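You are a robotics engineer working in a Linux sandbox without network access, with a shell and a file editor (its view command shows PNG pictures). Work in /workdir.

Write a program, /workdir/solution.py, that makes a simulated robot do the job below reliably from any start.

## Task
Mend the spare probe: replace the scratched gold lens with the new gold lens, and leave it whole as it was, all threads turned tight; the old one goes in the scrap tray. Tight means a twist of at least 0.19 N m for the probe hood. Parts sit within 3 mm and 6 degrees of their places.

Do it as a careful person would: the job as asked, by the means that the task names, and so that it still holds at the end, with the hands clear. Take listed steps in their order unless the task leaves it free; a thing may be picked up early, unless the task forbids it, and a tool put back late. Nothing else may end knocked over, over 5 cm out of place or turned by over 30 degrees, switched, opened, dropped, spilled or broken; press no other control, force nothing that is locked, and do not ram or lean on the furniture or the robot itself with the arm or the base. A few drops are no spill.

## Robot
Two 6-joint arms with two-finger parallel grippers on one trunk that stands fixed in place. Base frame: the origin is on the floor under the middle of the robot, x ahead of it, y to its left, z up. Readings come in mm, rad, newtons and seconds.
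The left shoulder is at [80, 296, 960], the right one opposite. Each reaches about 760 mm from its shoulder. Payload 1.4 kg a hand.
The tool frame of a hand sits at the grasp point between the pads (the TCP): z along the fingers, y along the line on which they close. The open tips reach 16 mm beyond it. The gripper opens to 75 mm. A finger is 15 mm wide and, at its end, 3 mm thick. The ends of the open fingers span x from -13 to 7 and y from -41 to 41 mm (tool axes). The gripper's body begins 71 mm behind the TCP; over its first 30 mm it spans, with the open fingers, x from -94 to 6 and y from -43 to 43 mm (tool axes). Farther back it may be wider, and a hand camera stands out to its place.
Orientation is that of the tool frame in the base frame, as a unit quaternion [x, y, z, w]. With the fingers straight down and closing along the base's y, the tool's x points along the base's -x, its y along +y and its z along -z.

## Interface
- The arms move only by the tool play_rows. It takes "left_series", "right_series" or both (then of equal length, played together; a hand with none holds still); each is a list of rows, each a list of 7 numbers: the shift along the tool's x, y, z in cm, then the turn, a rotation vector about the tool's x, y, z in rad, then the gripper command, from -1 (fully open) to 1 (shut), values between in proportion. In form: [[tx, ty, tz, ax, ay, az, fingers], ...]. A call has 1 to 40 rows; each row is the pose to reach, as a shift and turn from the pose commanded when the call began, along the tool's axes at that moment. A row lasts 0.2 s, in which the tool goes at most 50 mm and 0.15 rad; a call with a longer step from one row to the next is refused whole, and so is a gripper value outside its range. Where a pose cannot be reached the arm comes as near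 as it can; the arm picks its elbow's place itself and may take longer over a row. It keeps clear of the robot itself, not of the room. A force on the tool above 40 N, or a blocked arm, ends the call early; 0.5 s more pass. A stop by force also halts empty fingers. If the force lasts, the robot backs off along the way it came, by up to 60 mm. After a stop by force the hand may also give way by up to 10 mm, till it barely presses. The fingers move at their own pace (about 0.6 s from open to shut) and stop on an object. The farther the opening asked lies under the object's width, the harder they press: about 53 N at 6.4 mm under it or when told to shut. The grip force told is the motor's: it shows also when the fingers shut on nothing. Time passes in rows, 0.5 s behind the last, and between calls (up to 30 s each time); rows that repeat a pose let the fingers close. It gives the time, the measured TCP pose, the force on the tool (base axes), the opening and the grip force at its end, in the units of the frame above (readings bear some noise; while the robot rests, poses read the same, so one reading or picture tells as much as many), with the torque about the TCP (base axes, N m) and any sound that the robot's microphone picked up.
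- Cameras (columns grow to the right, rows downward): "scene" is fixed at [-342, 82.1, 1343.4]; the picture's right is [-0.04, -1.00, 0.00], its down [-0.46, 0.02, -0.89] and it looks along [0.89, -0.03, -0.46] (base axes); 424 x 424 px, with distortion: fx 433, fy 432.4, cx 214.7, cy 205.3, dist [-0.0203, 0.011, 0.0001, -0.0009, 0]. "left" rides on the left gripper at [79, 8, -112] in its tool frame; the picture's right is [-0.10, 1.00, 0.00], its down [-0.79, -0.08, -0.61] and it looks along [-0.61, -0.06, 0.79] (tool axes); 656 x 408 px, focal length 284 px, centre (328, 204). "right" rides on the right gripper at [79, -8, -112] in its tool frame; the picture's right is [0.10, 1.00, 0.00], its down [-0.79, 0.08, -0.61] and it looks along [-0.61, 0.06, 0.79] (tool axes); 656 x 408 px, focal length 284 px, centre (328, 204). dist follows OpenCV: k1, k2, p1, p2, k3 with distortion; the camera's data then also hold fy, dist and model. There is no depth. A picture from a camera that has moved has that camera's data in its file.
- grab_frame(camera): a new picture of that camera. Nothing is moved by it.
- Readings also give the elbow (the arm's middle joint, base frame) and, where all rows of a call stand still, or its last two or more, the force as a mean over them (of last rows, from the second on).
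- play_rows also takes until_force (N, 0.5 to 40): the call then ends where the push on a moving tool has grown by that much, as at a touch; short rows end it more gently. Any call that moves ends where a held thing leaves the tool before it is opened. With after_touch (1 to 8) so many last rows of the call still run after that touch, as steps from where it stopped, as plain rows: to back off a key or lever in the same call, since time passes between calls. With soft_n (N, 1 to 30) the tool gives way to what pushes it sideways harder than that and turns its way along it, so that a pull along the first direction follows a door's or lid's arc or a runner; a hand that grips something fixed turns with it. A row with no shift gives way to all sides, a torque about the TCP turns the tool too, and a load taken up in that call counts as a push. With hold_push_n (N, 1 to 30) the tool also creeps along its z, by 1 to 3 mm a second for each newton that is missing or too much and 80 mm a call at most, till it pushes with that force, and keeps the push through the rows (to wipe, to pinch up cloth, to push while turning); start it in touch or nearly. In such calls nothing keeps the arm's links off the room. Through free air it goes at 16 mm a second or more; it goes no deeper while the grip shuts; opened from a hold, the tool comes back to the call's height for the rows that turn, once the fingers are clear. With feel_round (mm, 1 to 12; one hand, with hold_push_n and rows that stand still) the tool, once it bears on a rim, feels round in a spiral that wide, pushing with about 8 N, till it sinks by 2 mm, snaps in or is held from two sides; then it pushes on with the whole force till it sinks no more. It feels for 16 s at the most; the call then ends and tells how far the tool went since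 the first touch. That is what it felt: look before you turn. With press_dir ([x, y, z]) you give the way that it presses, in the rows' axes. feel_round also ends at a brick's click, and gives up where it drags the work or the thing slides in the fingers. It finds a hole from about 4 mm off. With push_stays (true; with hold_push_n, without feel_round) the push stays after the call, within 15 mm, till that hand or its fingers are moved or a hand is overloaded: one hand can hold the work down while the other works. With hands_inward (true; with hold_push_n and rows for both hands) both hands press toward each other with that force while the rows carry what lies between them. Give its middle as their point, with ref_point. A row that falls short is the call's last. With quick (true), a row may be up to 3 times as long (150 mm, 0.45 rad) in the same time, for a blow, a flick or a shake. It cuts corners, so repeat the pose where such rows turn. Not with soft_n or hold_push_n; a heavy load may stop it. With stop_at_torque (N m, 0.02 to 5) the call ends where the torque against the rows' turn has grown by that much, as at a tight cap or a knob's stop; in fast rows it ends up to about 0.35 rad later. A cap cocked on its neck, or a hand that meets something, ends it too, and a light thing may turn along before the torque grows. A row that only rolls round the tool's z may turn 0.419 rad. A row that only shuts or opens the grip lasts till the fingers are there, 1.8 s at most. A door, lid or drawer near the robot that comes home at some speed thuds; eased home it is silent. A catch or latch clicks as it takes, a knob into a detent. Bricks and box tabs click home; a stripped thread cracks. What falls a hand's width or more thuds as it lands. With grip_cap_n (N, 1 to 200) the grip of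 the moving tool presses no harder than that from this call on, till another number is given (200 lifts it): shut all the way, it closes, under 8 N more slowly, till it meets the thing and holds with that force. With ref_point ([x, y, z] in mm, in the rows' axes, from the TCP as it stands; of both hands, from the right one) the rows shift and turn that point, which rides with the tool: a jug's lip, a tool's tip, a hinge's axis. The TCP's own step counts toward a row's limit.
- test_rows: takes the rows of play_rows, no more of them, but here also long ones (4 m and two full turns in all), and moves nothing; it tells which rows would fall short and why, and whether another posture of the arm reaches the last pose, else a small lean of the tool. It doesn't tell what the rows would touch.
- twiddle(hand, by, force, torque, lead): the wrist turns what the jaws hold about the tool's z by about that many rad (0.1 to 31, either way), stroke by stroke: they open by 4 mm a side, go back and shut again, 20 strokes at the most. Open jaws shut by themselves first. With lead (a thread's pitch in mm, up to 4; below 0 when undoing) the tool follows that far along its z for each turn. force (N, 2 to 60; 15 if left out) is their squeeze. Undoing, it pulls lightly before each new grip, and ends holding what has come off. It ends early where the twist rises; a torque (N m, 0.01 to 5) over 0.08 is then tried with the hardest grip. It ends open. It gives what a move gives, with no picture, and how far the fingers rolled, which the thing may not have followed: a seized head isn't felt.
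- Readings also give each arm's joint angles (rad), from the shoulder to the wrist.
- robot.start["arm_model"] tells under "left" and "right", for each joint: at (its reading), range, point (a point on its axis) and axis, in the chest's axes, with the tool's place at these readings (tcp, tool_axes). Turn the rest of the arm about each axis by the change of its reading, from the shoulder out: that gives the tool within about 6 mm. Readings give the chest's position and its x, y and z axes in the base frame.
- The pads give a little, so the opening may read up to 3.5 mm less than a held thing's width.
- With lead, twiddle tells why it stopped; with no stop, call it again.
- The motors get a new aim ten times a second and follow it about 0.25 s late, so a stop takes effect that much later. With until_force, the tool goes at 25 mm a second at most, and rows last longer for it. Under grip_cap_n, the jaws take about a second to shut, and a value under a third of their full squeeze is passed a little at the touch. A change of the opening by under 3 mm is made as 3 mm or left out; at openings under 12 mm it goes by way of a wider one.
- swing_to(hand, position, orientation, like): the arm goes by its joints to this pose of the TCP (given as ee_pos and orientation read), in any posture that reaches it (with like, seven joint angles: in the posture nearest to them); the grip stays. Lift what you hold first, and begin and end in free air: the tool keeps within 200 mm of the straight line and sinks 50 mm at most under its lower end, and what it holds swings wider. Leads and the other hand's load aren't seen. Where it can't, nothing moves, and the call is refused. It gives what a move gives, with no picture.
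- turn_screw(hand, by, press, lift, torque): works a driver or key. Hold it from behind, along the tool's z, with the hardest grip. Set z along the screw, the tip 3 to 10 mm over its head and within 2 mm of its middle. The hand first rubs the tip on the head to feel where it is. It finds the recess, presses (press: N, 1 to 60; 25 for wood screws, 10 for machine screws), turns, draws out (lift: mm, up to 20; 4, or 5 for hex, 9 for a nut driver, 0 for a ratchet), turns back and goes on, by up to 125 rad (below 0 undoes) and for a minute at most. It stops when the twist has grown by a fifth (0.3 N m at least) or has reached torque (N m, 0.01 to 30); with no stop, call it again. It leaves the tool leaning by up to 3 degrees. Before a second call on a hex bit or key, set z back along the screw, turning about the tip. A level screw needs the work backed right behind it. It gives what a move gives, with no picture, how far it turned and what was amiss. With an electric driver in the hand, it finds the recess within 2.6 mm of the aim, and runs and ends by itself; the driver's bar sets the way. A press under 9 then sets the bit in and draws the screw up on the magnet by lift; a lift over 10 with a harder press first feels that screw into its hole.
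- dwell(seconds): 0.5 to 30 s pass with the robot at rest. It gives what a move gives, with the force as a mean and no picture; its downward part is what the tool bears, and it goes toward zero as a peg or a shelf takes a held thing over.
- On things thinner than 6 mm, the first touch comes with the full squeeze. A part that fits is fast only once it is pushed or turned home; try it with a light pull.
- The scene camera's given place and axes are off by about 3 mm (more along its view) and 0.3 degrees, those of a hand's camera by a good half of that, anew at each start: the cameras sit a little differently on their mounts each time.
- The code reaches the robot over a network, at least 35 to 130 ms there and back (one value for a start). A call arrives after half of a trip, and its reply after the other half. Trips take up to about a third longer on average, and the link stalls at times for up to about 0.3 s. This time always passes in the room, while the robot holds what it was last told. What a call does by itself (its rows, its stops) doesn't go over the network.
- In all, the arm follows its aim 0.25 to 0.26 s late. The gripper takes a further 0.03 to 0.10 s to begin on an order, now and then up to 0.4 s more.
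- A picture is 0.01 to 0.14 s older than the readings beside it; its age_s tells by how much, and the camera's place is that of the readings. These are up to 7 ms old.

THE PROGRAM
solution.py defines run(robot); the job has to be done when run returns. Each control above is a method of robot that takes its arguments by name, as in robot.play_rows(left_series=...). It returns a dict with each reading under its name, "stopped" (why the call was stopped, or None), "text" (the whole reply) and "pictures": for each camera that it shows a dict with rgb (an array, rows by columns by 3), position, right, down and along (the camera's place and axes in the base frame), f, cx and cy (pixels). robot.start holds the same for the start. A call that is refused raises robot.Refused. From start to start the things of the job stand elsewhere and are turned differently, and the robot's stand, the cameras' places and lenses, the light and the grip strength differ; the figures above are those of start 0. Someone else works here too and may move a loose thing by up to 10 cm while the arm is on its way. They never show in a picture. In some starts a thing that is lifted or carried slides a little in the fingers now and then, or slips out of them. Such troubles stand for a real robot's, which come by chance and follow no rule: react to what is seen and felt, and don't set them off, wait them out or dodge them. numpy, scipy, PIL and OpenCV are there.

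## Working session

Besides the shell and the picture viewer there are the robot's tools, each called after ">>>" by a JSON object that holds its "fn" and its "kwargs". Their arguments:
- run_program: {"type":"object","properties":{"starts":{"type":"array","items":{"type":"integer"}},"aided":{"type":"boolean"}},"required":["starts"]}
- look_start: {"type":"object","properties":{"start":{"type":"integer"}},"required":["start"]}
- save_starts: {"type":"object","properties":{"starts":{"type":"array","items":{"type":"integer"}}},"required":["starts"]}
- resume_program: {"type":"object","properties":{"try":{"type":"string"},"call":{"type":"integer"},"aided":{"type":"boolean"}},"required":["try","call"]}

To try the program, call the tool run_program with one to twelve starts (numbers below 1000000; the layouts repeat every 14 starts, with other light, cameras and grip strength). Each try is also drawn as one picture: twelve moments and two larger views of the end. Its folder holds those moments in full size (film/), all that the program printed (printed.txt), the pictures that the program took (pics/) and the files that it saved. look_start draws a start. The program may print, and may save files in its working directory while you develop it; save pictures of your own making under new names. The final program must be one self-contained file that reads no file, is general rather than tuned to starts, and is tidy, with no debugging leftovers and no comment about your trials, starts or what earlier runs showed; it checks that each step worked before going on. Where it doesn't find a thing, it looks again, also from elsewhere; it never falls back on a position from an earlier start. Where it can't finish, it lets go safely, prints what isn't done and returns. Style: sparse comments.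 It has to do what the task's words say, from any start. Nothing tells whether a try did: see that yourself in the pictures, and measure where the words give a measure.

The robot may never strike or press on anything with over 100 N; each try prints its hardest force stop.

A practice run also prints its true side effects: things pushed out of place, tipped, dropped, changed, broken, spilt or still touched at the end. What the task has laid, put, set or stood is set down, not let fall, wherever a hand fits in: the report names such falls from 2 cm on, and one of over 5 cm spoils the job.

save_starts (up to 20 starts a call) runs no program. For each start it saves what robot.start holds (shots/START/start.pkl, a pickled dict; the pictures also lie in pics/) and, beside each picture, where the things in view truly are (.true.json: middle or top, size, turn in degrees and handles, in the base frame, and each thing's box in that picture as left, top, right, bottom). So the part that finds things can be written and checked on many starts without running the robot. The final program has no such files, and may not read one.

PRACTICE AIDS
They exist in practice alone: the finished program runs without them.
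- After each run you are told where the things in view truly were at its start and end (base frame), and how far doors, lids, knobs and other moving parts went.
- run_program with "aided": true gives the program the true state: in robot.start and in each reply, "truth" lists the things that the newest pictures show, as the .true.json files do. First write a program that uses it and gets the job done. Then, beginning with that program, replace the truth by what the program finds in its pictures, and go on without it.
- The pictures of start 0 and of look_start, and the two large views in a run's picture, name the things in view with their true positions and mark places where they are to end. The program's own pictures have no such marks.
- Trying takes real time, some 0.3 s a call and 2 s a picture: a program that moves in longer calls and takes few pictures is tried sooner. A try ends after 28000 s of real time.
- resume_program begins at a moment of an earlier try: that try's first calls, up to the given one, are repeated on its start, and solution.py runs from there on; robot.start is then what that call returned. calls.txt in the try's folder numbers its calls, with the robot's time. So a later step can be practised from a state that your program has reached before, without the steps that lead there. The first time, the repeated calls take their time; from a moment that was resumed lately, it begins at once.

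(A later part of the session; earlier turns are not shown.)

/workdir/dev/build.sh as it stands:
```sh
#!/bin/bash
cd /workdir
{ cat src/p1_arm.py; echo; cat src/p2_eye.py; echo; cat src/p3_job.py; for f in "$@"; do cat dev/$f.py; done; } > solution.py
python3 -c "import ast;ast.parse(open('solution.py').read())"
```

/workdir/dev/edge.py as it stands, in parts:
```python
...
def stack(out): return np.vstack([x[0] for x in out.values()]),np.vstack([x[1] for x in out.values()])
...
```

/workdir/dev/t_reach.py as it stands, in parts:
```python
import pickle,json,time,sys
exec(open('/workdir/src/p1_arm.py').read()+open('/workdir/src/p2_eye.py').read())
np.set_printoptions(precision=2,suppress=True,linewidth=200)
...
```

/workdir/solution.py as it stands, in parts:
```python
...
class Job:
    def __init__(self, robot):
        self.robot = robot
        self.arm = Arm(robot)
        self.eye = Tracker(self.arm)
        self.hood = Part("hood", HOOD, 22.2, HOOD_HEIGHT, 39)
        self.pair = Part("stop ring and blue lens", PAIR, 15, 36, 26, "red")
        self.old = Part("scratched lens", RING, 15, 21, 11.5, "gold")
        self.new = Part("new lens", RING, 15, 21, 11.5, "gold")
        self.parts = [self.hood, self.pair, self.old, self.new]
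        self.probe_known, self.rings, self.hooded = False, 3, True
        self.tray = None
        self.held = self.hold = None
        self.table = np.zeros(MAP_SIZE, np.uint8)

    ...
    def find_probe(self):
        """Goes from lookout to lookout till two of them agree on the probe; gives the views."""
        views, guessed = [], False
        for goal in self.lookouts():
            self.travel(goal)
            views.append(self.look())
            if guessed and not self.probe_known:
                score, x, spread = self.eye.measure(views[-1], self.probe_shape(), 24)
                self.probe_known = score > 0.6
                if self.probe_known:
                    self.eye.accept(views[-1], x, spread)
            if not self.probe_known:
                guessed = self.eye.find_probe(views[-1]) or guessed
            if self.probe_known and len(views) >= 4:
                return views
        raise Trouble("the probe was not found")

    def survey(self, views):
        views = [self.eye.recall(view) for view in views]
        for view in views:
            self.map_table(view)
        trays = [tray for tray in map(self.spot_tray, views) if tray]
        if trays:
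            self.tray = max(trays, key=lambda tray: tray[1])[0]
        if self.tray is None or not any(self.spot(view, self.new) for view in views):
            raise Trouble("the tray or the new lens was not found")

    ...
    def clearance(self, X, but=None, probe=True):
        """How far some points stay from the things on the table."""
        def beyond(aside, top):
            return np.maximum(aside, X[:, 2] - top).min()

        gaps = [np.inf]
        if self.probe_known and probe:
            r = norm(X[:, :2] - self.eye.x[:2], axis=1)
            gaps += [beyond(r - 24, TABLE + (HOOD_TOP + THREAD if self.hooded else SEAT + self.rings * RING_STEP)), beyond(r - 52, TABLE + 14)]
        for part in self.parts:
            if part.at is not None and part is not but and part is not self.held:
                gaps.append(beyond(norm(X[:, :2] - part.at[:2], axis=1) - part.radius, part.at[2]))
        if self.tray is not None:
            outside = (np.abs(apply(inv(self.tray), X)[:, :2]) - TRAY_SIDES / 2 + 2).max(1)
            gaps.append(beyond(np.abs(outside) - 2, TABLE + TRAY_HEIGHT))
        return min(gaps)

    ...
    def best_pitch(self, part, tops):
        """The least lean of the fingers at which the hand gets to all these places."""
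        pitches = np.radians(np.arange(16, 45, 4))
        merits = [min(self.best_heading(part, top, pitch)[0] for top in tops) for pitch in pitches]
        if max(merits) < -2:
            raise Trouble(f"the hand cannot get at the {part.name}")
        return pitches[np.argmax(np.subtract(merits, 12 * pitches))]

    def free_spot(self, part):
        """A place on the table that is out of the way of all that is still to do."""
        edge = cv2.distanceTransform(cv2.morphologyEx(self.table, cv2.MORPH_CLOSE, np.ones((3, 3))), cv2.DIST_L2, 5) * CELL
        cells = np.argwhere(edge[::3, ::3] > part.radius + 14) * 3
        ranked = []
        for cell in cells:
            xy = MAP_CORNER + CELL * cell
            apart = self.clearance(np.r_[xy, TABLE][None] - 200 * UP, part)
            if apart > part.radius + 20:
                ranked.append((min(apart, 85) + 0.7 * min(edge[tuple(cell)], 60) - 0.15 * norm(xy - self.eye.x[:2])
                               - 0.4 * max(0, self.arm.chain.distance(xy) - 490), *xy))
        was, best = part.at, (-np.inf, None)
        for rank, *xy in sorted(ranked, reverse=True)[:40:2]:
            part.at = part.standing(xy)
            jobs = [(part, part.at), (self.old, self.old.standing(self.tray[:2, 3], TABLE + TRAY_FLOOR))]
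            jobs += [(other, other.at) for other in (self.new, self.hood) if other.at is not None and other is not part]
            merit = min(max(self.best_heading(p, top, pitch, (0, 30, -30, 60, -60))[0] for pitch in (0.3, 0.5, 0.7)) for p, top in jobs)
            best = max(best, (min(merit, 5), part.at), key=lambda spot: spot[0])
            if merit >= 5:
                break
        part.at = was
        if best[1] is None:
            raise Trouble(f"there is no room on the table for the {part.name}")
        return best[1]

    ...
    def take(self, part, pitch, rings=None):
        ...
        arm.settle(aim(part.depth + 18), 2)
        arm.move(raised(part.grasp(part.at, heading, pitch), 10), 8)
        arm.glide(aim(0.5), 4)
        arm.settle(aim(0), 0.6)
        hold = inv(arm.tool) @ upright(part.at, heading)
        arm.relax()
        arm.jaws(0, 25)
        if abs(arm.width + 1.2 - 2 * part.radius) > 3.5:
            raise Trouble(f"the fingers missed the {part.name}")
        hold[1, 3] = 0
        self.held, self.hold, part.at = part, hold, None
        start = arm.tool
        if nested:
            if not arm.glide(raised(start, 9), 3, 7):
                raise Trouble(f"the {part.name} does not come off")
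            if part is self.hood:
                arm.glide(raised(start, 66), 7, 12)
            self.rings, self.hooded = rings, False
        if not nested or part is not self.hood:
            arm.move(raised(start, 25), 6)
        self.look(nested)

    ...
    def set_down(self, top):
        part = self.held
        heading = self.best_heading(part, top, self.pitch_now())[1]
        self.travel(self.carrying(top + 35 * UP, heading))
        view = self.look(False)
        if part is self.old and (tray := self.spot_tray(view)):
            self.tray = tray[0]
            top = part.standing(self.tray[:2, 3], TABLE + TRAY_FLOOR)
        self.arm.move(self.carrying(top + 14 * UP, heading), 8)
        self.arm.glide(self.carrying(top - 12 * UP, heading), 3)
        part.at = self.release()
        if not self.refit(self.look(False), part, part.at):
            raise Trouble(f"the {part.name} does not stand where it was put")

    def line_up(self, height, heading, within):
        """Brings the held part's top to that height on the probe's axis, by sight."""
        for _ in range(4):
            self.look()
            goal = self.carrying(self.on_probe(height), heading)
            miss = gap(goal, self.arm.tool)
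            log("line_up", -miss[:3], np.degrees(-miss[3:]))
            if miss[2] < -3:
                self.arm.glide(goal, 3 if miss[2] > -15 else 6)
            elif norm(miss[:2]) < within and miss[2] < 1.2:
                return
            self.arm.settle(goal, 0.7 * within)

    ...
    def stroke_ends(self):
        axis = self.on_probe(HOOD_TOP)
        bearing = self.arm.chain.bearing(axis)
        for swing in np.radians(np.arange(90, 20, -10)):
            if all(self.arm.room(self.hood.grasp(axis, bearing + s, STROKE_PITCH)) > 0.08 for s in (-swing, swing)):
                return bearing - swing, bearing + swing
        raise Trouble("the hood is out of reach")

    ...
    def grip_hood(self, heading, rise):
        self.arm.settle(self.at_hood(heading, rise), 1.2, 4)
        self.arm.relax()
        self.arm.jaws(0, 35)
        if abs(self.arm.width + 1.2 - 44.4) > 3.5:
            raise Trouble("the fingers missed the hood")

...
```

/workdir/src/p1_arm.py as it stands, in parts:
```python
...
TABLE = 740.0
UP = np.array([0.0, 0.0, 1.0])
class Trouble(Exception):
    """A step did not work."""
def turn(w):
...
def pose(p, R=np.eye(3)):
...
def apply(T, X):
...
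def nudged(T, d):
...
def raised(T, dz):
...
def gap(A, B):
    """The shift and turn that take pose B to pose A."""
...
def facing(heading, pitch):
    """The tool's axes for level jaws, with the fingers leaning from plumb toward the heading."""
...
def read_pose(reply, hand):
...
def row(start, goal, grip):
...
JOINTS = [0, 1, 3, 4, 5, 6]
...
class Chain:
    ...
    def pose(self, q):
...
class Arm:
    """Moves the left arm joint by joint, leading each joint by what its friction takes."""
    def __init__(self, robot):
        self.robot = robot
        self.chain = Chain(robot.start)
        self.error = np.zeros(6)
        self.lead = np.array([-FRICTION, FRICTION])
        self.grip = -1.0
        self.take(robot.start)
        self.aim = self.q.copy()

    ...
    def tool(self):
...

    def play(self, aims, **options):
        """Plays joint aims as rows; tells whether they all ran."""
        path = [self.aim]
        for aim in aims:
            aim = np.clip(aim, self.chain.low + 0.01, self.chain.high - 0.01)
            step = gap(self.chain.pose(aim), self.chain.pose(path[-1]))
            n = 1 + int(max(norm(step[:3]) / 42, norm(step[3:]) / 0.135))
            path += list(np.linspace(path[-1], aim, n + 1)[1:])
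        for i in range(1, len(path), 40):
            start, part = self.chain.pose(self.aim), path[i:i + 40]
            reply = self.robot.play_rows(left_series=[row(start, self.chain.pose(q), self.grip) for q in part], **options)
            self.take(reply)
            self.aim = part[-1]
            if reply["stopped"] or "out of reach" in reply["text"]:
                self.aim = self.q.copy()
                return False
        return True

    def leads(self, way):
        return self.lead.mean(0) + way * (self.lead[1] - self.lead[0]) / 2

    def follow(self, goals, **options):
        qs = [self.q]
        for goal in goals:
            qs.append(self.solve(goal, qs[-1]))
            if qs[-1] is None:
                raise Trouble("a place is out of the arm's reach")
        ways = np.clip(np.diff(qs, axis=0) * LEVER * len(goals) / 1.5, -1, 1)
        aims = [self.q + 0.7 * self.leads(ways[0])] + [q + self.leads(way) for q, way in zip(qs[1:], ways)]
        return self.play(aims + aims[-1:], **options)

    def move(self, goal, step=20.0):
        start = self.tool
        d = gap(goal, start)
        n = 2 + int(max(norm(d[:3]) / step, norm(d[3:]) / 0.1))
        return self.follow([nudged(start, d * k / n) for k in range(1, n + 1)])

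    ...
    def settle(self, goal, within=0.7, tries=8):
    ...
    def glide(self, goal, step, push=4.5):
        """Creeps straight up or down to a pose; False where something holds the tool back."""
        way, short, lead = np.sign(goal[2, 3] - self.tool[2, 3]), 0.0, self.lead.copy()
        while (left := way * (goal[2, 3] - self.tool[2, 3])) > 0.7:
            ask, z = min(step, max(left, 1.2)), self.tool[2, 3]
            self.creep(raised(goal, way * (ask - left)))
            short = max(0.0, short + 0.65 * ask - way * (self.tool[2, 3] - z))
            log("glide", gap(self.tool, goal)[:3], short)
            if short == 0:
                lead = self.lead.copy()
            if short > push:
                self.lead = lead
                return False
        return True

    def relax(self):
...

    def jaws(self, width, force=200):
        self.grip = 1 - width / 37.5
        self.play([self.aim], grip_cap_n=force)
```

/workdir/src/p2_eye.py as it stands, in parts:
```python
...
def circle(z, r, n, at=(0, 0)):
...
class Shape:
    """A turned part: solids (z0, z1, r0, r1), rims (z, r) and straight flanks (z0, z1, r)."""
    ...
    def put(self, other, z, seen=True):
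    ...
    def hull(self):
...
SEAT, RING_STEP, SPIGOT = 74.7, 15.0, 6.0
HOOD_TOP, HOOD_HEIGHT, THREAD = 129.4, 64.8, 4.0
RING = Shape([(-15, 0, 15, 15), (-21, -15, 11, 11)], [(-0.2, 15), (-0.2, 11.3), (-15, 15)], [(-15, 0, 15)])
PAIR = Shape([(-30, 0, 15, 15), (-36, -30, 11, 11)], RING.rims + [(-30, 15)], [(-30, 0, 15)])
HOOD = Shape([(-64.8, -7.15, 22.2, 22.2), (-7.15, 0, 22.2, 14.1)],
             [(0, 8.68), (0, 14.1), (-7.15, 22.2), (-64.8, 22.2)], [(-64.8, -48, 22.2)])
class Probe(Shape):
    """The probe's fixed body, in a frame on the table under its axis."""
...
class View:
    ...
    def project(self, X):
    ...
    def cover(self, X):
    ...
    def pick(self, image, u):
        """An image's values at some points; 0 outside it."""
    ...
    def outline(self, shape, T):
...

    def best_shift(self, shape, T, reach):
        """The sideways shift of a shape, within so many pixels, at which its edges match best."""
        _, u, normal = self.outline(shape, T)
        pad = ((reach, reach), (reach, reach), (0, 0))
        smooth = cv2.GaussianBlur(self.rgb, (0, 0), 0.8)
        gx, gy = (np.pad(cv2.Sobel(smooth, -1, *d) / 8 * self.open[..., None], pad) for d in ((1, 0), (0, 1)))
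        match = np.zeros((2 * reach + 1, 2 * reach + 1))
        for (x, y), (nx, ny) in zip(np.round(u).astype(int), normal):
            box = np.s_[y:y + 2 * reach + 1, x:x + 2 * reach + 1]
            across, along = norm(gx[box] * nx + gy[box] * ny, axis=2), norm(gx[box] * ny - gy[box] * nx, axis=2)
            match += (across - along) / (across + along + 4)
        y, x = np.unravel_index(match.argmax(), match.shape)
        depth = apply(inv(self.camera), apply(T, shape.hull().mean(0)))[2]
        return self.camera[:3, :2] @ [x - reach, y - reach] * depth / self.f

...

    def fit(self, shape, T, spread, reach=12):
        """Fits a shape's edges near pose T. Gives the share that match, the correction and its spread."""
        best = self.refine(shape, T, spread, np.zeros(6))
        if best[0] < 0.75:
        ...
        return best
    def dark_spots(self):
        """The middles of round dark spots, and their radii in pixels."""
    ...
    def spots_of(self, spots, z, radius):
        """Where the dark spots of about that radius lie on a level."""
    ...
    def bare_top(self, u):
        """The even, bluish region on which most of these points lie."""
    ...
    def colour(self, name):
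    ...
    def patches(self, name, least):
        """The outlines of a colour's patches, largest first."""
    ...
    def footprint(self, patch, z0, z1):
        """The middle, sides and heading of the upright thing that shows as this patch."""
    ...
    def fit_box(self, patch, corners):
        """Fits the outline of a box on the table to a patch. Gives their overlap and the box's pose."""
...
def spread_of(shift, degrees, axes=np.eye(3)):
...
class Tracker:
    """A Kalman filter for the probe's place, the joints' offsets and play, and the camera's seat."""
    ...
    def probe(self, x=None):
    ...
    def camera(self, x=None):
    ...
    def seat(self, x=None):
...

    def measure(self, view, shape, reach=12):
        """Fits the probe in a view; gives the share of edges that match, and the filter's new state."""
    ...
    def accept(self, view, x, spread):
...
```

```bash
cd /workdir; cp -r src src_ctx2; python3 - <<'E'
import re
s=open('src/p1_arm.py').read()
old=s[s.index('    def play(self, aims'):s.index('    def leads(self')]
new='''    def play(self, aims, **options):
        """Plays joint aims as rows."""
        path = [self.aim]
        for aim in aims:
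            aim = np.clip(aim, self.chain.low + 0.01, self.chain.high - 0.01)
            step = gap(self.chain.pose(aim), self.chain.pose(path[-1]))
            n = 1 + int(max(norm(step[:3]) / 42, norm(step[3:]) / 0.135))
            path += list(np.linspace(path[-1], aim, n + 1)[1:])
        for i in range(1, len(path), 40):
            start, part = self.chain.pose(self.aim), path[i:i + 40]
            try:
                reply = self.robot.play_rows(left_series=[row(start, self.chain.pose(q), self.grip) for q in part], **options)
            except self.robot.Refused as refusal:
                raise Trouble(f"a move was refused: {refusal}") from None
            self.take(reply)
            self.aim = self.q if reply["stopped"] or "out of reach" in reply["text"] else part[-1]
            if reply["stopped"] or self.width < self.load - 4:
                self.take(self.robot.dwell(seconds=1.5))
                if self.width < self.load - 4:
                    self.load = 0
                    raise Trouble("it slipped out of the fingers")
                raise Trouble(reply["stopped"])

'''
s=s.replace(old,new)
s=s.replace("        self.grip = -1.0\n","        self.grip, self.load = -1.0, 0\n")
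s=s.replace('''    def follow(self, goals, **options):''','''    def follow(self, goals):''')
s=s.replace('''        return self.play(aims + aims[-1:], **options)''','''        self.play(aims + aims[-1:])''')
s=s.replace('''        return self.follow([nudged(start, d * k / n) for k in range(1, n + 1)])''','''        self.follow([nudged(start, d * k / n) for k in range(1, n + 1)])''')
old=s[s.index('    def jaws(self'):]
new='''    def jaws(self, width, force=200):
        self.grip, self.load = 1 - width / 37.5, 0
        self.play([self.aim], grip_cap_n=force)

    def clamp(self, width, force):
        """Shuts the jaws; tells whether they hold a thing of about that width."""
        self.relax()
        self.jaws(0, force)
        self.load = self.width if abs(self.width + 1.2 - width) < 3.5 else 0
        return self.load > 0

'''
s=s.replace(old,new)
s=s.replace('''            log("glide", gap(self.tool, goal)[:3], short)\n''','')
open('src/p1_arm.py','w').write(s)

s=open('src/p2_eye.py').read()
s=s.replace('''PAIR = Shape([(-30, 0, 15, 15), (-36, -30, 11, 11)], RING.rims + [(-30, 15)], [(-30, 0, 15)])\n''','')
open('src/p2_eye.py','w').write(s)
E
cat > src/p3_job.py <<'E'
# ---------------------------------------------------------------- the job

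PINCH = np.array([-2.0, 0.0, 8.0])
CELL, MAP_CORNER, MAP_SIZE = 4.0, np.array([240.0, -260.0]), (140, 180)
# distance and bearing from the shoulder, height, lean of the fingers
LOOKOUTS = [(300, -2, 1000, 8), (290, -24, 1000, 16), (310, -47, 1000, 10), (430, -32, 990, 20),
            (260, -58, 1000, 8), (250, -34, 1000, 6), (380, -12, 1000, 16), (420, -55, 990, 18)]
TRAY_SIDES, TRAY_HEIGHT, TRAY_FLOOR = np.array([100.0, 85.0]), 24.0, 3.0
TRAY = np.array([(x * a, y * b, z) for a, b in ((50, 39.5), (47, 42.5))
                 for x in (-1, 1) for y in (-1, 1) for z in (0, TRAY_HEIGHT)])
STROKE_PITCH = np.radians(16)
TIGHT = 0.58  # N m as read: the twist asked for, the wrist's friction and a margin
TRIES = 5


def upright(p, heading=0.0):
    return pose(p, turn(UP * heading))


def hand_points(width):
    w = width / 2
    edges = [((x0, s * (w + 4), 17), (x1, s * (w + 22), -71)) for x0, x1 in ((6, 7), (-12, -70)) for s in (-1, 1)]
    edges += [((x, -62, z), (x, 62, z)) for x, z in ((7, -66), (-94, -66))]
    edges += [((7, y, -90), (100, y, -100)) for y in (-18, 8, 34)] + [((105, -18, -135), (105, 34, -135))]
    return np.vstack([np.linspace(a, b, 10) for a, b in edges])


def clear_of(X, top, radius):
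    """How far some points stay from an upright cylinder on the table."""
    return np.maximum(norm(X[:, :2] - top[:2], axis=1) - radius, X[:, 2] - top[2]).min()


class Part:
    """A ring of some colour, or the hood. The fingertips reach `depth` under its top."""

    def __init__(self, name, colour=None):
        self.name, self.colour = name, colour
        self.shape, self.radius, self.height, self.depth = (RING, 15, 21, 11.5) if colour else (HOOD, 22.2, HOOD_HEIGHT, 39)
        self.at = None  # where its top is, while it stands loose

    def standing(self, xy, floor=TABLE):
        return np.r_[xy[:2], floor + self.height]

    def grasp(self, top, heading, pitch):
        R = facing(heading, pitch)
        return pose(top + (8 * np.cos(pitch) + 8 * np.sin(pitch) - self.depth) * UP - R @ PINCH, R)

    def hand(self, top, heading, pitch):
        return apply(self.grasp(top, heading, pitch), hand_points(2 * self.radius + 18))


class Job:
    def __init__(self, robot):
        self.robot = robot
        self.arm = Arm(robot)
        self.eye = Tracker(self.arm)
        self.hood, self.old, self.new = Part("hood"), Part("scratched lens", "gold"), Part("new lens", "gold")
        self.parts = [self.hood, self.old, self.new]
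        self.stack, self.turns = [self.hood], 0.0  # what is on the probe, and how far the hood is undone
        self.probe_known, self.tray, self.table = False, None, np.zeros(MAP_SIZE, np.uint8)
        self.held = self.hold = None

    # ---- where things are

    def on_probe(self, height):
        return self.eye.probe()[:3, 3] + height * UP

    def near_probe(self, p):
        return norm(p[:2] - self.eye.x[:2]) < 15

    def seat_height(self, part):
        if part is self.hood:
            return HOOD_TOP + np.clip(self.turns, 0, THREAD)
        return SEAT + RING_STEP * (1 + (self.stack + [part]).index(part))

    def top_of(self, part):
        return self.on_probe(self.seat_height(part)) if part in self.stack else part.at

    def probe_shape(self):
        if self.hood in self.stack:
            return Probe().put(HOOD, self.seat_height(self.hood), seen=self.turns == 0)
        return Probe(len(self.stack))

    def in_tray(self, p):
        return (np.abs(apply(inv(self.tray), np.r_[p[:2], TABLE])[:2]) < TRAY_SIDES / 2 - 6).all()

    def look(self, probe=True):
        view = self.eye.look()
        if self.held:
            self.refit_hold(view)
        if probe and self.probe_known:
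            score, x, spread = self.eye.measure(view, self.probe_shape())
            if score > 0.55:
                self.eye.accept(view, x, spread)
        if self.held:
            self.hold = self.eye.seat() @ view.held
        return view

    def refit_hold(self, view):
        """Finds how the held part sits in the fingers; it is taken to have tipped only if that fits far better."""
        T, clear = self.arm.tool @ self.hold, view.open
        view.open = view.frame
        firm, tipped = (view.fit(self.held.shape, T, spread_of([3, 1.5, 3], [0.5, tip, 0.1], T[:3, :3]), 8) for tip in (0.5, 6))
        score, d, _ = tipped if tipped[0] > firm[0] + 0.12 else firm
        view.open, view.hold_seen = clear, score > 0.5
        if view.hold_seen:
            T = nudged(T, d)
        view.held = inv(view.camera) @ T
        view.cover(apply(T, self.held.shape.hull()))

    def refit(self, view, part, near, slack=6.0):
        """The top of a part that stands near a place, or None."""
        score, d, _ = view.fit(part.shape, upright(near), spread_of([slack, slack, 2.5], [0.7, 0.7, 0.1]), 2.5 * slack)
        return near + d[:3] if score > 0.55 else None

    def check_probe(self, view, part):
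        """Notes whether a part sits on the probe or only lies on top of it; False if it is not there."""
        top = self.on_probe(self.seat_height(part))
        for rise in (0, SPIGOT):
            score, d, _ = view.fit(part.shape, upright(top + rise * UP), spread_of([1 + rise / 3] * 2 + [2], [2, 2, 0.1]), 4)
            log("check_probe", part.name, rise, score, d[:3], np.degrees(d[3:5]))
            if score > 0.55 and abs(d[2]) < 6:
                seated = abs(rise + d[2]) < 2.5 and norm(d[:2]) < 2.5 and norm(d[3:5]) < 0.08
                self.stack = [other for other in self.stack if other is not part] + [part] * bool(seated)
                part.at = None if seated else top + rise * UP + d[:3]
                return True
        return False

    def spot(self, view, part, near):
        """Looks for a part anywhere on the table, from a place outward. Gives its top, or None."""
        if part.colour:
            found = [view.footprint(patch, TABLE + SPIGOT, TABLE + part.height) for patch in view.patches(part.colour, 25)]
            places = [middle for middle, sides, _ in found if 14 < sides.min() and sides.max() < 45]
        else:
            places = view.spots_of(view.dark_spots(), TABLE + part.height, 8.7)[:, :2]
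        others = [other.at[:2] for other in self.parts if other.colour == part.colour and other is not part and other.at is not None]
        for xy in sorted(places, key=lambda xy: norm(xy - near[:2])):
            if any(norm(xy - other) < 25 for other in others) or part is self.new and self.old.at is not None and self.in_tray(xy):
                continue
            if (top := self.refit(view, part, part.standing(xy), 8)) is not None:
                return top

    def spot_tray(self, view):
        """Gives the share of the tray that shows in a view, and its pose."""
        view.cover(apply(self.eye.probe(), self.probe_shape().hull()))
        if self.hood.at is not None:
            view.cover(self.hood.at + HOOD.hull())
        for patch in view.patches("orange", 200)[:2]:
            overlap, T = view.fit_box(patch, TRAY)
            if overlap > 0.78:
                return view.pick(view.open, view.project(apply(T, TRAY))).mean(), T
        return 0.0, None

    def notice(self, view):
        """Notes where the tray and the loose rings in a view have been moved to; tells whether the tray shows."""
        share, tray = self.spot_tray(view)
        if share >= 0.4:
            if self.old.at is not None and self.in_tray(self.old.at):
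                self.old.at = self.old.at + tray[:3, 3] - self.tray[:3, 3]
            self.tray = tray
        for part in self.parts:
            if part.colour and part.at is not None and not self.near_probe(part.at):
                top = self.spot(view, part, part.at)
                if top is not None and norm(top - part.at) > 12:
                    part.at = top
        return share >= 0.4

    def map_table(self, view):
        cells = np.dstack([MAP_CORNER + CELL * np.moveaxis(np.indices(MAP_SIZE), 0, -1), np.full(MAP_SIZE, TABLE)])
        around = view.project(apply(self.eye.probe(), np.vstack([circle(0, r, 40)[0] for r in (70, 90)])))
        self.table |= view.pick(view.bare_top(around), view.project(cells))

    def lookouts(self):
        for r, bearing, z, pitch in LOOKOUTS:
            bearing = np.radians(bearing)
            yield pose(np.r_[self.arm.chain.point[0, :2] + r * turn(UP * bearing)[:2, 0], z], facing(bearing, np.radians(pitch)))

    def look_around(self):
        self.arm.jaws(20)
        for goal in self.lookouts():
            self.travel(goal)
            yield self.look()

    def find_probe(self):
        """Goes from lookout to lookout till two of them agree on the probe; gives the views."""
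        views, guessed = [], False
        for view in self.look_around():
            views.append(view)
            if guessed and not self.probe_known:
                score, x, spread = self.eye.measure(view, self.probe_shape(), 12)
                self.probe_known = score > 0.6
                if self.probe_known:
                    self.eye.accept(view, x, spread)
            if not self.probe_known:
                guessed = self.eye.find_probe(view) or guessed
            if self.probe_known and len(views) >= 4:
                return views
        raise Trouble("the probe was not found")

    def survey(self):
        """Finds the probe, the bare table, the tray and the new lens."""
        views = self.find_probe()
        first, last = self.stroke_ends()
        self.arm.jaws(70)
        for share in (0.15, 0.85, 0.5):  # views from three sides tell the joints' offsets
            self.travel(self.at_hood(first + share * (last - first), 64))
            self.look()
        shown = 0.0
        for k, view in enumerate(itertools.chain(map(self.eye.recall, views), self.look_around())):
            self.map_table(view)
            shown, self.tray = max((shown, self.tray), self.spot_tray(view), key=lambda tray: tray[0])
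            if (top := self.spot(view, self.new, self.eye.x)) is not None:
                self.new.at = top
            if k + 1 >= len(views) and shown >= 0.4 and self.new.at is not None:
                return
        raise Trouble("the tray or the new lens was not found")

    def locate(self, part):
        """Looks for a part and the tray, first from above the hand's place and then from the lookouts."""
        near, found, tray_seen = self.arm.tool[:3, 3], False, part is not self.old
        part.at = None
        self.stack = [other for other in self.stack if other is not part]
        self.arm.move(raised(self.arm.tool, np.clip(TABLE + part.height + 110 - near[2], 30, 110)), 10)
        for view in itertools.chain([self.look()], self.look_around()):
            if not found:
                found = self.check_probe(view, part)
            tray_seen = self.notice(view) or tray_seen
            if not found:
                part.at = self.spot(view, part, near)
                found = part.at is not None
            if found and tray_seen:
                return
        raise Trouble(f"the {'tray' if found else part.name} was not found")

    # ---- where the hand may go

    def clearance(self, X, but=None, probe=True):
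        """How far some points stay from the things on the table."""
        gaps = [np.inf]
        if self.probe_known and probe:
            height = self.seat_height(self.stack[-1]) if self.stack else SEAT
            gaps += [clear_of(X, self.on_probe(height), 24), clear_of(X, self.on_probe(14), 52)]
        gaps += [clear_of(X, part.at, part.radius) for part in self.parts if part.at is not None and part is not but]
        if self.tray is not None:
            outside = (np.abs(apply(inv(self.tray), X)[:, :2]) - TRAY_SIDES / 2 + 2).max(1)
            gaps.append(np.maximum(np.abs(outside) - 2, X[:, 2] - TABLE - TRAY_HEIGHT).min())
        return min(gaps)

    def travel(self, goal):
        """Goes up, across and down to a pose, as high over the things on the way as they need."""
        arm, start, X = self.arm, self.arm.tool, hand_points(self.arm.width)
        if self.held:
            X = np.vstack([X, apply(self.hold, self.held.shape.hull())])
        d = gap(goal, start)
        n = 3 + int(max(norm(d[:3]) / 15, norm(d[3:]) / 0.1))
        path = [nudged(start, d * k) for k in np.linspace(0, 1, n)]
        need = np.array([T[2, 3] + next(dz for dz in range(0, 999, 4) if self.clearance(apply(raised(T, dz), X)) > 26) for T in path])
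        apart = np.abs(np.arange(n) - np.arange(n)[:, None]) * norm(d[:2]) / (n - 1)
        roof = (need - 0.7 * np.maximum(apart - 20, 0)).max(1)
        path = [raised(T, z - T[2, 3]) for T, z in zip(path, roof)]
        if roof[0] > start[2, 3] + 6:
            arm.move(path[0], 10)
            arm.settle(path[0], 4, 3)
        arm.follow(path[1:])
        if roof[-1] > goal[2, 3] + 6:
            arm.move(goal, 10)

    def best_heading(self, part, top, pitch):
        """How well the hand gets at a part that stands there (below 0: not at all), and facing which way."""
        best = (-np.inf, None)
        for swing in (0, 15, -15, 30, -30, 45, -45, 60, -60, 80, -80):
            heading = self.arm.chain.bearing(top) + np.radians(swing)
            merit = min(self.clearance(part.hand(top, heading, pitch), part, not self.near_probe(top)) - 5, 12 - abs(swing) / 15)
            if merit > best[0]:
                T = part.grasp(top, heading, pitch)
                room = min(self.arm.room(T), self.arm.room(raised(T, part.depth + 40)) + 0.04)
                best = max(best, (min(merit, 100 * (room - 0.09)), heading), key=lambda way: way[0])
        return best

    def best_pitch(self, part, tops):
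        """How well the hand gets at a part in all these places, and with which lean of the fingers."""
        best = (-np.inf, 0.0)
        for pitch in np.radians(np.arange(16, 49, 4)):
            if 12 - 12 * pitch > best[0] - 12 * best[1]:
                merit = min(self.best_heading(part, top, pitch)[0] for top in tops)
                best = max(best, (merit, pitch), key=lambda way: way[0] - 12 * way[1])
        return best

    def scrap_spot(self):
        """The tray's middle, or a place in it nearer to the arm if that is far off."""
        middle, shoulder = self.tray[:2, 3], self.arm.chain.point[0, :2]
        distance = norm(middle - shoulder)
        xy = middle + (shoulder - middle) / distance * np.clip((distance - 590) / 2, 0, 12)
        return self.old.standing(xy, TABLE + TRAY_FLOOR)

    def free_spot(self, part):
        """A place on the table that is out of the way of all that is still to do."""
        busy = []
        for other, top in [(p, p.at) for p in self.parts if p.at is not None and p is not part] + [(self.old, self.scrap_spot())]:
            pitch = self.best_pitch(other, [top])[1]
            busy.append(other.hand(top, self.best_heading(other, top, pitch)[1], pitch))
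        edge = cv2.distanceTransform(cv2.morphologyEx(self.table, cv2.MORPH_CLOSE, np.ones((3, 3))), cv2.DIST_L2, 5) * CELL
        ranked = []
        for cell in np.argwhere(edge[::3, ::3] > part.radius + 14) * 3:
            xy = MAP_CORNER + CELL * cell
            apart = self.clearance(np.r_[xy, 0][None], part)
            if apart > part.radius + 20 and clear_of(np.vstack(busy), part.standing(xy), part.radius) > 12:
                far = 0.15 * norm(xy - self.eye.x[:2]) + 0.4 * max(0, self.arm.chain.distance(xy) - 490)
                ranked.append((min(apart, 75) + 0.7 * min(edge[tuple(cell)], 60) - far, *xy))
        best = (-2, None)
        for _, *xy in sorted(ranked, reverse=True)[:60:2]:
            top = part.standing(xy)
            merit = self.best_heading(part, top, self.pitch_now())[0] if self.held else self.best_pitch(part, [top])[0]
            best = max(best, (merit, top), key=lambda spot: spot[0])
            if merit >= 7:
                break
        if best[1] is None:
            raise Trouble(f"there is no room on the table for the {part.name}")
        return best[1]

    # ---- taking and putting

    def take(self, part, target):
        """Grips a part so that the hand also gets to the target with it, and lifts it."""
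        arm, top = self.arm, self.top_of(part)
        merit, pitch = self.best_pitch(part, [top, target])
        if merit < -2:
            raise Trouble(f"the hand cannot get at the {part.name}")
        heading, on_probe = self.best_heading(part, top, pitch)[1], self.near_probe(top)

        def aim(height, slack):
            view = self.look(on_probe)
            if part not in self.stack:
                seen = self.refit(view, part, part.at, slack)
                if seen is None or norm(seen - part.at) > 3 * slack:
                    raise Trouble(f"the {part.name} is not where it was")
                part.at = seen
            return raised(part.grasp(self.top_of(part), heading, pitch), height)

        arm.jaws(2 * part.radius + 26)
        self.travel(raised(part.grasp(top, heading, pitch), part.depth + 26))
        arm.settle(aim(part.depth + 18, 7), 2)
        arm.move(raised(part.grasp(self.top_of(part), heading, pitch), 10), 8)
        arm.glide(aim(0.5, 3), 4)
        arm.settle(aim(0, 3), 0.6)
        hold = inv(arm.tool) @ upright(self.top_of(part), heading)
        hold[1, 3] = 0
        if not arm.clamp(2 * part.radius, 25):
            raise Trouble(f"the fingers missed the {part.name}")
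        start = arm.tool
        if on_probe and not arm.glide(raised(start, 9), 3, 7):
            raise Trouble(f"the {part.name} does not come off")
        self.held, self.hold, part.at = part, hold, None
        self.stack = [other for other in self.stack if other is not part]
        if on_probe and part is self.hood:
            arm.glide(raised(start, 66), 7, 12)
        else:
            arm.move(raised(start, 25), 6)
        if not self.look(on_probe).hold_seen:
            raise Trouble(f"the {part.name} is not seen in the fingers")

    def carrying(self, top, heading):
        return upright(top, heading) @ inv(self.hold)

    def held_top(self):
        return (self.arm.tool @ self.hold)[:3, 3]

    def pitch_now(self):
        return np.arccos(-self.hold[2, 2])

    def release(self):
        arm, part = self.arm, self.held
        arm.relax()
        part.at, self.held = self.held_top(), None
        arm.jaws(2 * part.radius + 16)
        arm.move(raised(arm.tool, part.depth + 20), 8)

    def set_down(self, top, scrap=False):
        arm, part = self.arm, self.held
        heading = self.best_heading(part, top, self.pitch_now())[1]
        self.travel(self.carrying(top + (50 if scrap else 35) * UP, heading))
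        tray_seen = self.notice(self.look(False))
        if scrap:
            if not tray_seen or norm(self.scrap_spot() - top) > 25:
                raise Trouble("the tray is not where it was")
            top = self.scrap_spot()
            arm.settle(self.carrying(top + 35 * UP, heading), 3, 3)
        elif self.clearance(np.r_[top[:2], 0][None]) < part.radius + 10:
            raise Trouble(f"the place for the {part.name} is taken")
        arm.move(self.carrying(top + 14 * UP, heading), 8)
        if arm.glide(self.carrying(top - 18 * UP, heading), 3) or self.held_top()[2] > top[2] + 10:
            raise Trouble(f"the {part.name} does not come to rest at the table's height")
        self.release()
        part.at = self.refit(self.look(False), part, part.at)
        if part.at is None:
            raise Trouble(f"the {part.name} does not stand where it was put")

    def line_up(self, height, heading, within, aside=0):
        """Brings the held part's top to that height on the probe's axis, by sight."""
        for _ in range(4):
            if not self.look().hold_seen:
                raise Trouble(f"the {self.held.name} is not seen in the fingers")
            goal = self.carrying(self.on_probe(height) + aside, heading)
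            miss = gap(goal, self.arm.tool)
            log("line_up", -miss[:3], np.degrees(-miss[3:]))
            if abs(miss[2]) > 3:
                self.arm.glide(goal, 3 if miss[2] > -15 else 6)
            elif norm(miss[:2]) < within and miss[2] < 1.2:
                return
            self.arm.settle(goal, 0.7 * within)

    def insert(self):
        """Lowers the held part into its place on the probe; where it meets the rim, it tries again a little aside."""
        arm, part, height = self.arm, self.held, self.seat_height(self.held)
        heading = self.best_heading(part, self.on_probe(height), self.pitch_now())[1]
        self.travel(self.carrying(self.on_probe(height + (72 if part is self.hood else 26)), heading))
        if part is self.hood:
            self.line_up(height + 59, heading, 1.2)
        for k in range(8):
            aside = 0.75 * np.sqrt(k) * turn(UP * 2.4 * k)[0]
            self.line_up(height + (14 if part is self.hood else 8), heading, 0.6, aside)
            for push in (4.5, 7):
                if self.held_top()[2] > TABLE + height + 1.8:
                    arm.glide(self.carrying(self.on_probe(height - 4) + aside, heading), 2, push)
            log("seat", k, self.held_top() - self.on_probe(height))
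            if self.held_top()[2] < TABLE + height + 3.5:
                break
        else:
            raise Trouble(f"the {part.name} does not go in")
        self.release()
        self.stack.append(part)
        if not self.check_probe(self.look(), part) or part not in self.stack:
            raise Trouble(f"the {part.name} does not sit in its place")

    # ---- the hood's thread

    def stroke_ends(self):
        axis = self.on_probe(HOOD_TOP)
        bearing = self.arm.chain.bearing(axis)
        for swing in np.radians(np.arange(90, 20, -10)):
            if all(self.arm.room(self.hood.grasp(axis, bearing + s, STROKE_PITCH)) > 0.08 for s in (-swing, swing)):
                return bearing - swing, bearing + swing
        raise Trouble("the hood is out of reach")

    def at_hood(self, heading, above=0.0):
        return self.hood.grasp(self.on_probe(self.seat_height(self.hood) + above), heading, STROKE_PITCH)

    def revolve(self, start, end, above=0.0):
        self.arm.follow([self.at_hood(heading, above) for heading in np.linspace(start, end, 2 + int(abs(end - start) / 0.1))[1:]])

    def reach_hood(self):
        arm, heading = self.arm, np.mean(self.stroke_ends())
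        arm.jaws(70)
        self.travel(self.at_hood(heading, 64))
        arm.settle(self.at_hood(heading, 52), 2)
        arm.move(self.at_hood(heading, 2), 8)
        self.look()
        return heading

    def grip_hood(self, start, heading, look):
        self.revolve(start, heading)
        if look:
            self.look()
        self.arm.settle(self.at_hood(heading), 1.2, 4)
        if not self.arm.clamp(2 * self.hood.radius, 35):
            raise Trouble("the fingers missed the hood")

    def loosen_grip(self):
        self.arm.relax()
        self.arm.jaws(64)

    def unscrew(self):
        first, last = self.stroke_ends()
        heading, goal = self.reach_hood(), max(THREAD + 0.4, self.turns + 0.9)
        while self.turns < goal:
            self.grip_hood(heading, first, heading != last)
            self.turns += (last - first) / (2 * np.pi)
            self.revolve(first, last)
            self.loosen_grip()
            heading = last
        self.revolve(last, (first + last) / 2)
        self.arm.move(raised(self.arm.tool, 58), 8)

    def tighten(self):
        """Turns the hood down, in ever shorter steps, till the twist tells that it is tight."""
        arm, (first, last) = self.arm, self.stroke_ends()
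        heading, tight = self.reach_hood(), False
        while self.turns > -1.6 and not tight:
            self.grip_hood(heading, last, self.turns == THREAD)
            heading = last
            while heading > first + 0.01 and not tight:
                step = min(heading - first, 0.025 if arm.twist > 0.3 else np.clip(np.pi * (self.turns - 0.1), 0.08, 0.8))
                self.turns -= step / (2 * np.pi)
                self.revolve(heading, heading - step, -0.7)
                heading, tight = heading - step, arm.twist > TIGHT
                log("screw", self.turns, heading, arm.twist, arm.width)
            self.loosen_grip()
        arm.move(raised(arm.tool, 62), 8)
        if not tight or self.turns > 0.7:
            raise Trouble("the hood jams in its thread" if tight else "the hood does not get tight")
        self.turns = 0.0
        if not self.check_probe(self.look(), self.hood) or self.hood not in self.stack:
            raise Trouble("the hood is not seen to be down")

    # ---- the steps

    def move_right_arm_aside(self):
        start = read_pose(self.robot.start, "right")
        if start[1, 3] > -220:
            goal = pose([start[0, 3], -260, start[2, 3]], start[:3, :3])
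            self.robot.play_rows(right_series=[row(start, nudged(start, gap(goal, start) * k / 12), -1) for k in range(1, 13)])

    def park(self, part):
        if part in self.stack or self.near_probe(part.at):
            spot = self.free_spot(part)
            self.take(part, spot)
            self.set_down(spot)

    def remove_hood(self):
        if self.hood in self.stack:
            self.unscrew()
        self.park(self.hood)

    def read_stack(self):
        """Tells the three rings on the probe by the colours of their flanks."""
        self.stack = [Part("ring", "gold") for _ in range(3)]
        for swing in (0, 0.5, -0.5):
            top = self.top_of(self.stack[-1])
            self.travel(self.old.grasp(top + 45 * UP, self.arm.chain.bearing(top) + swing, STROKE_PITCH))
            view = self.look()
            toward = np.arctan2(*(view.camera[:3, 3] - top)[1::-1])
            flank = 15 * np.array([turn(UP * (toward + a))[0] * [1, -1, 1] for a in np.linspace(-0.7, 0.7, 9)])
            shares = {name: [view.pick(view.colour(name), view.project(self.on_probe(SEAT + RING_STEP * (k + 0.5)) + flank)).mean()
                             for k in range(3)] for name in ("gold", "blue", "red")}
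            log("stack", shares)
            order = max(itertools.permutations(shares), key=lambda order: sum(shares[name][k] for k, name in enumerate(order)))
            if sum(shares[name][k] > 0.4 for k, name in enumerate(order)) >= 2:
                self.stack = [self.old if name == "gold" else Part(f"{name} ring", name) for name in order]
                self.parts += [part for part in self.stack if part is not self.old]
                return
        raise Trouble("the rings on the probe cannot be told apart")

    def scrap(self, part):
        if part in self.stack or not self.in_tray(part.at):
            self.take(part, self.scrap_spot())
            self.set_down(self.scrap_spot(), scrap=True)
        if not self.in_tray(part.at):
            raise Trouble(f"the {part.name} is not in the tray")

    def fit(self, part):
        if part not in self.stack:
            self.take(part, self.on_probe(self.seat_height(part)))
            self.insert()

    def refit_hood(self, part):
        if part in self.stack and self.turns < THREAD:
            self.remove_hood()
        self.turns = THREAD
        self.fit(part)
        self.tighten()

    def let_go(self):
        """Frees the hand: what it carries is set down on the table."""
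        arm = self.arm
        if self.held and arm.load:
            if self.near_probe(self.held_top()):
                arm.glide(raised(arm.tool, max(1, TABLE + self.seat_height(self.held) + 1.6 * self.held.depth - self.held_top()[2])), 6, 12)
            self.set_down(self.free_spot(self.held))
        elif arm.width > 5:
            arm.relax()
            arm.jaws(min(75, arm.width + 18))
        self.held = None

    def persist(self, step, part):
        """Does a step; after a mishap it frees the hand, finds the part again and tries anew."""
        for attempt in range(TRIES):
            try:
                if attempt:
                    self.let_go()
                    self.locate(part)
                return step(part)
            except Trouble as trouble:
                print(f"{part.name}: {trouble}")
        raise Trouble(f"gave up on the {part.name}")

    def work(self):
        """Does the job, and yields after each of its STEPS."""
        self.move_right_arm_aside()
        self.survey()
        self.persist(lambda _: self.remove_hood(), self.hood)
        yield
        self.read_stack()
        upper = self.stack[self.stack.index(self.old) + 1:]
        for part in reversed(upper):
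            self.persist(self.park, part)
        self.persist(self.scrap, self.old)
        yield
        self.persist(self.fit, self.new)
        yield
        for part in upper:
            self.persist(self.fit, part)
        yield
        self.persist(self.refit_hood, self.hood)
        yield

    def withdraw(self):
        for _ in range(3):
            try:
                self.let_go()
                return self.travel(next(self.lookouts()))
            except Trouble as trouble:
                print("Withdrawing:", trouble)


STEPS = ["take off the hood", "put the scratched lens in the tray", "fit the new lens", "put the other rings back",
         "screw the hood on tight"]


def run(robot):
    job, to_do = Job(robot), list(STEPS)
    try:
        for _ in job.work():
            to_do.pop(0)
    except (Trouble, robot.Refused) as trouble:
        print(f"Stopped: {trouble}. Not done: {'; '.join(to_do)}.")
    job.withdraw()
E
python3 - <<'E'
s=open('/workdir/src/p2_eye.py').read()
old=s[s.index('    def best_shift(self'):s.index('        pad = ((reach')]
new='''    def best_shift(self, shape, T, reach):
        """The shift across the view, within about that reach, at which a shape's edges match best."""
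        _, u, normal = self.outline(shape, T)
        scale = apply(inv(self.camera), apply(T, shape.hull().mean(0)))[2] / self.f
        reach = int(np.clip(reach / scale, 6, 40))
'''
s=s.replace(old,new)
s=s.replace('''        depth = apply(inv(self.camera), apply(T, shape.hull().mean(0)))[2]
        return self.camera[:3, :2] @ [x - reach, y - reach] * depth / self.f''','''        return self.camera[:3, :2] @ [x - reach, y - reach] * scale''')
s=s.replace("def fit(self, shape, T, spread, reach=12):","def fit(self, shape, T, spread, reach):")
s=s.replace("def measure(self, view, shape, reach=12):","def measure(self, view, shape, reach=10):")
open('/workdir/src/p2_eye.py','w').write(s)
s=open('/workdir/src/p3_job.py').read()
s=s.replace("self.eye.measure(view, self.probe_shape(), 12)","self.eye.measure(view, self.probe_shape(), 28)")
open('/workdir/src/p3_job.py','w').write(s)
E
cat > dev/dbg.py <<'E'


# ======================= DEBUG HOOKS
import sys as _sys, time as _time, traceback as _tb, pickle as _pk, builtins as _b
np.set_printoptions(precision=1, suppress=True, linewidth=200)
_S = {"t": 0, "n": 0, "truth": [], "fits": [], "pic": 0}
_LOG = []
def log(*a):
    _LOG.append(" ".join(str(x) for x in [f"[{_S['n']:4d} {_S['t']:6.1f}]", *[round(float(x), 2) if isinstance(x, (float, np.floating)) else x for x in a]]))
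def print(*a, **k):
    log("PRINT", *a); _b.print(f"[{_S['n']}]", *a, **k)
class _Robot:
    def __init__(s, r): s._r = r; s.start = r.start; s.Refused = r.Refused
    def __getattr__(s, n):
        f = getattr(s._r, n)
        def g(**k):
            _S["n"] += 1
            rep = f(**k)
            _S["t"] = rep.get("t", _S["t"]) or _S["t"]
            if n == "grab_frame": _S["truth"] = rep.get("truth") or []; _S["pic"] += 1
            else: _S["rep"] = rep
            if rep.get("stopped") or "out of reach" in rep.get("text", ""): log("STOP", n, rep.get("stopped"), "|", rep["text"][:420].replace("\n", " "))
            return rep
        return g
def truth(name):
    T = _S["truth"]
    T = T.get("things", []) if isinstance(T, dict) else T
    for t in T:
        if t["name"] == name and "centre" in t: return t
def _wrap(cls, name, after=None):
    f = getattr(cls, name)
    def g(self, *a, **k):
        if after is None: log(">>", name, *[getattr(x, "name", x) for x in a])
        r = f(self, *a, **k)
        if after: after(self, r, *a, **k)
        return r
    setattr(cls, name, g)
def _after_fit(view, r, shape, T, *a, **k):
    view.__dict__.setdefault("fits", []).append((shape, inv(view.camera) @ nudged(T, r[1]), r[0]))
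_wrap(View, "fit", _after_fit)
_VIEWS = []
def _after_look(job, view, *a, **k):
    _VIEWS.append((_S["n"], view))
    s = [f"{f[2]:.2f}" for f in view.__dict__.get("fits", [])]
    extra = []
    if job.held:
        H = job.arm.tool @ job.hold
        extra += ["held", H[:3, 3] - job.on_probe(0), "lean", H[:2, 2] * 57.3, "hold", job.hold[:3, 3], round(np.degrees(job.pitch_now()), 1)]
    for n in ("probe hood", "red stop ring", "blue lens", "scratched gold lens", "gold lens", "scrap tray"):
        t = truth(n)
        if t: extra += [f"\n        T {n}: {t['centre']} z{t.get('foot_top_z')} tilt {t.get('tilt')} yaw {t.get('yaw')}"] if _S.get(n) != t["centre"] + [t.get("tilt")] else []; _S[n] = t["centre"] + [t.get("tilt")]
    log("look", _S["pic"], s, "probe", job.eye.x[:2], "off", job.arm.error * 1000, *extra)
_wrap(Job, "look", _after_look)
_wrap(Job, "refit", lambda j, r, v, p, near, *a, **k: log("refit", p.name, round(v.fits[-1][2], 2), near, r))
_wrap(Job, "spot_tray", lambda j, r, v: log("tray", r[0], r[1] is not None and (r[1][:2, 3], round(np.degrees(np.arctan2(r[1][1, 0], r[1][0, 0]))))))
_wrap(Job, "free_spot", lambda j, r, p: log("spot", p.name, r))
_wrap(Job, "best_pitch", lambda j, r, p, t: len(t) > 1 and log("pitch", p.name, r[0], np.degrees(r[1])))
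for _n in ("survey", "unscrew", "take", "set_down", "insert", "tighten", "release", "let_go", "locate"): _wrap(Job, _n)
_PLAYS = []
_play = Arm.play
def _p(self, aims, **k):
    a0, q0 = self.aim.copy(), self.q.copy()
    try: _play(self, aims, **k)
    finally:
        rep = _S["rep"]
        fr = _sys._getframe(1); who = []
        while fr and len(who) < 4: who.append(fr.f_code.co_name); fr = fr.f_back
        _PLAYS.append(dict(n=_S["n"], a0=a0, q0=q0, aims=np.array(aims), q=self.q.copy(), who=who, held=bool(_S["job"].held), width=self.width, tool=self.tool[:3, 3],
                       F=rep["left_ft_force"], M=rep["left_ft_torque"], lead=self.lead.copy(), qr=np.array(rep["left_joint angles"])[JOINTS]))
Arm.play = _p
def _save(job):
    _pk.dump(_PLAYS, open("plays.pkl", "wb"))
    open("log.txt", "w").write("\n".join(_LOG) + "\n")
    _pk.dump([(n, v.camera, [(sh is RING, C, sc) for sh, C, sc in v.__dict__.get("fits", [])], v.open) for n, v in _VIEWS], open("views.pkl", "wb"))
    for n, v in _VIEWS:
        im = cv2.resize(np.clip(v.rgb[..., ::-1] * 1.5, 0, 255).astype(np.uint8), None, fx=2, fy=2, interpolation=cv2.INTER_CUBIC)
        op, v.open = v.open, np.ones_like(v.open)
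        for shape, C, sc in v.__dict__.get("fits", []):
            for x, y in v.outline(shape, v.camera @ C)[1]:
                cv2.circle(im, (int(round(2 * x + .5)), int(round(2 * y + .5))), 1, (0, 255, 0) if sc > .55 else (0, 0, 255), -1)
        cv2.drawContours(im, cv2.findContours(cv2.resize(op, None, fx=2, fy=2, interpolation=0), cv2.RETR_LIST, cv2.CHAIN_APPROX_NONE)[0], -1, (255, 128, 0), 1)
        cv2.imwrite(f"v{n:04d}.jpg", im, [cv2.IMWRITE_JPEG_QUALITY, 80])
    m = cv2.cvtColor(cv2.resize(job.table * 120, None, fx=4, fy=4, interpolation=0), cv2.COLOR_GRAY2BGR)
    P = lambda p: tuple(int(c) for c in (np.array(p[:2]) - MAP_CORNER)[::-1])
    cv2.circle(m, P(job.eye.x), 27, (255, 255, 255), 2)
    for p in job.parts:
        if p.at is not None: cv2.circle(m, P(p.at), int(p.radius), (0, 255, 255), 2)
    if job.tray is not None: cv2.polylines(m, [np.array([P(x) for x in apply(job.tray, [[50, 42, 0], [-50, 42, 0], [-50, -42, 0], [50, -42, 0]])])], True, (0, 128, 255), 2)
    cv2.imwrite("map.png", m[::-1, ::-1])
_run = run
_init = Job.__init__
def _i(self, r): _S["job"] = self; _init(self, r)
Job.__init__ = _i
def run(robot):
    try: _run(_Robot(robot))
    except Exception: _b.print(_tb.format_exc()[-900:]); log(_tb.format_exc())
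    log("end cpu", _time.process_time())
    _save(_S["job"])
E
dev/build.sh dbg; df -h . | tail -1; du -sh runs
```

```text
/dev/vda        252G  2.4G   79G   3% /
741M	runs
```

>>> {"fn": "run_program", "kwargs": {"starts": [9,10], "aided": true}}

```text
start 9: the program ran to its end; ended at 1130 s after 663 calls; force stops 0; side effects: none; picture: runs/016_start9/film.png
truly, at the start (base frame, mm): gold lens middle [434.0, 3.0, 750.0], turned -13.0 degrees; red stop ring middle [442.0, 159.0, 849.0], turned -45.0 degrees; probe hood middle [442.0, 159.0, 837.0], turned -45.0 degrees; scrap tray top [547.0, 127.0, 743.0], turned 57.0 degrees; scrap tray middle [547.0, 127.0, 752.0], turned 57.0 degrees; leaflet middle [605.0, 387.0, 873.0], turned -50.0 degrees
truly, at the end (base frame, mm): red stop ring middle [442.0, 159.0, 849.0], turned -45.0 degrees; probe hood middle [442.0, 159.0, 837.0], turned 135.0 degrees; scratched gold lens middle [553.0, 125.0, 754.0], turned -53.0 degrees; scrap tray top [547.0, 127.0, 743.0], turned 57.0 degrees; optical flat case middle [202.0, 385.0, 749.0], turned -47.0 degrees; leaflet middle [605.0, 387.0, 873.0], turned -50.0 degrees; scrap tray middle [547.0, 127.0, 752.0], turned 57.0 degrees; brown mailer right outer wall middle [48.0, 461.0, 741.0], turned to -0.0 degrees (shut 90.0, open 0.0)
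truly, parts that move: brown mailer right outer wall turns from 90 (shut) to 0 (open) degrees: -0 at the start, -0 to -0 on the way, -0 at the end; brown mailer right front ear turns from 90 (shut) to 0 (open) degrees: -0 at the start, -0 to -0 on the way, -0 at the end

start 10: the program ran to its end; ended at 1150 s after 656 calls; force stops 0; side effects: none; picture: runs/016_start10/film.png
truly, at the start (base frame, mm): gold lens middle [383.0, 70.0, 750.0], turned -92.0 degrees; probe hood middle [477.0, 124.0, 837.0], turned -45.0 degrees; scrap tray top [569.0, 61.0, 743.0], turned -113.0 degrees; optical flat case middle [237.0, 350.0, 749.0], turned -47.0 degrees; scrap tray middle [569.0, 61.0, 752.0], turned -113.0 degrees; leaflet middle [632.0, 331.0, 873.0], turned -56.0 degrees
truly, at the end (base frame, mm): red stop ring middle [477.0, 124.0, 849.0], turned -45.0 degrees; probe hood middle [477.0, 124.0, 837.0], turned 126.0 degrees; scratched gold lens middle [573.0, 61.0, 754.0], turned -16.0 degrees; scrap tray top [569.0, 61.0, 743.0], turned -113.0 degrees; leaflet middle [632.0, 331.0, 873.0], turned -56.0 degrees; scrap tray middle [569.0, 61.0, 752.0], turned -113.0 degrees
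[226] blue ring: it slipped out of the fingers
```

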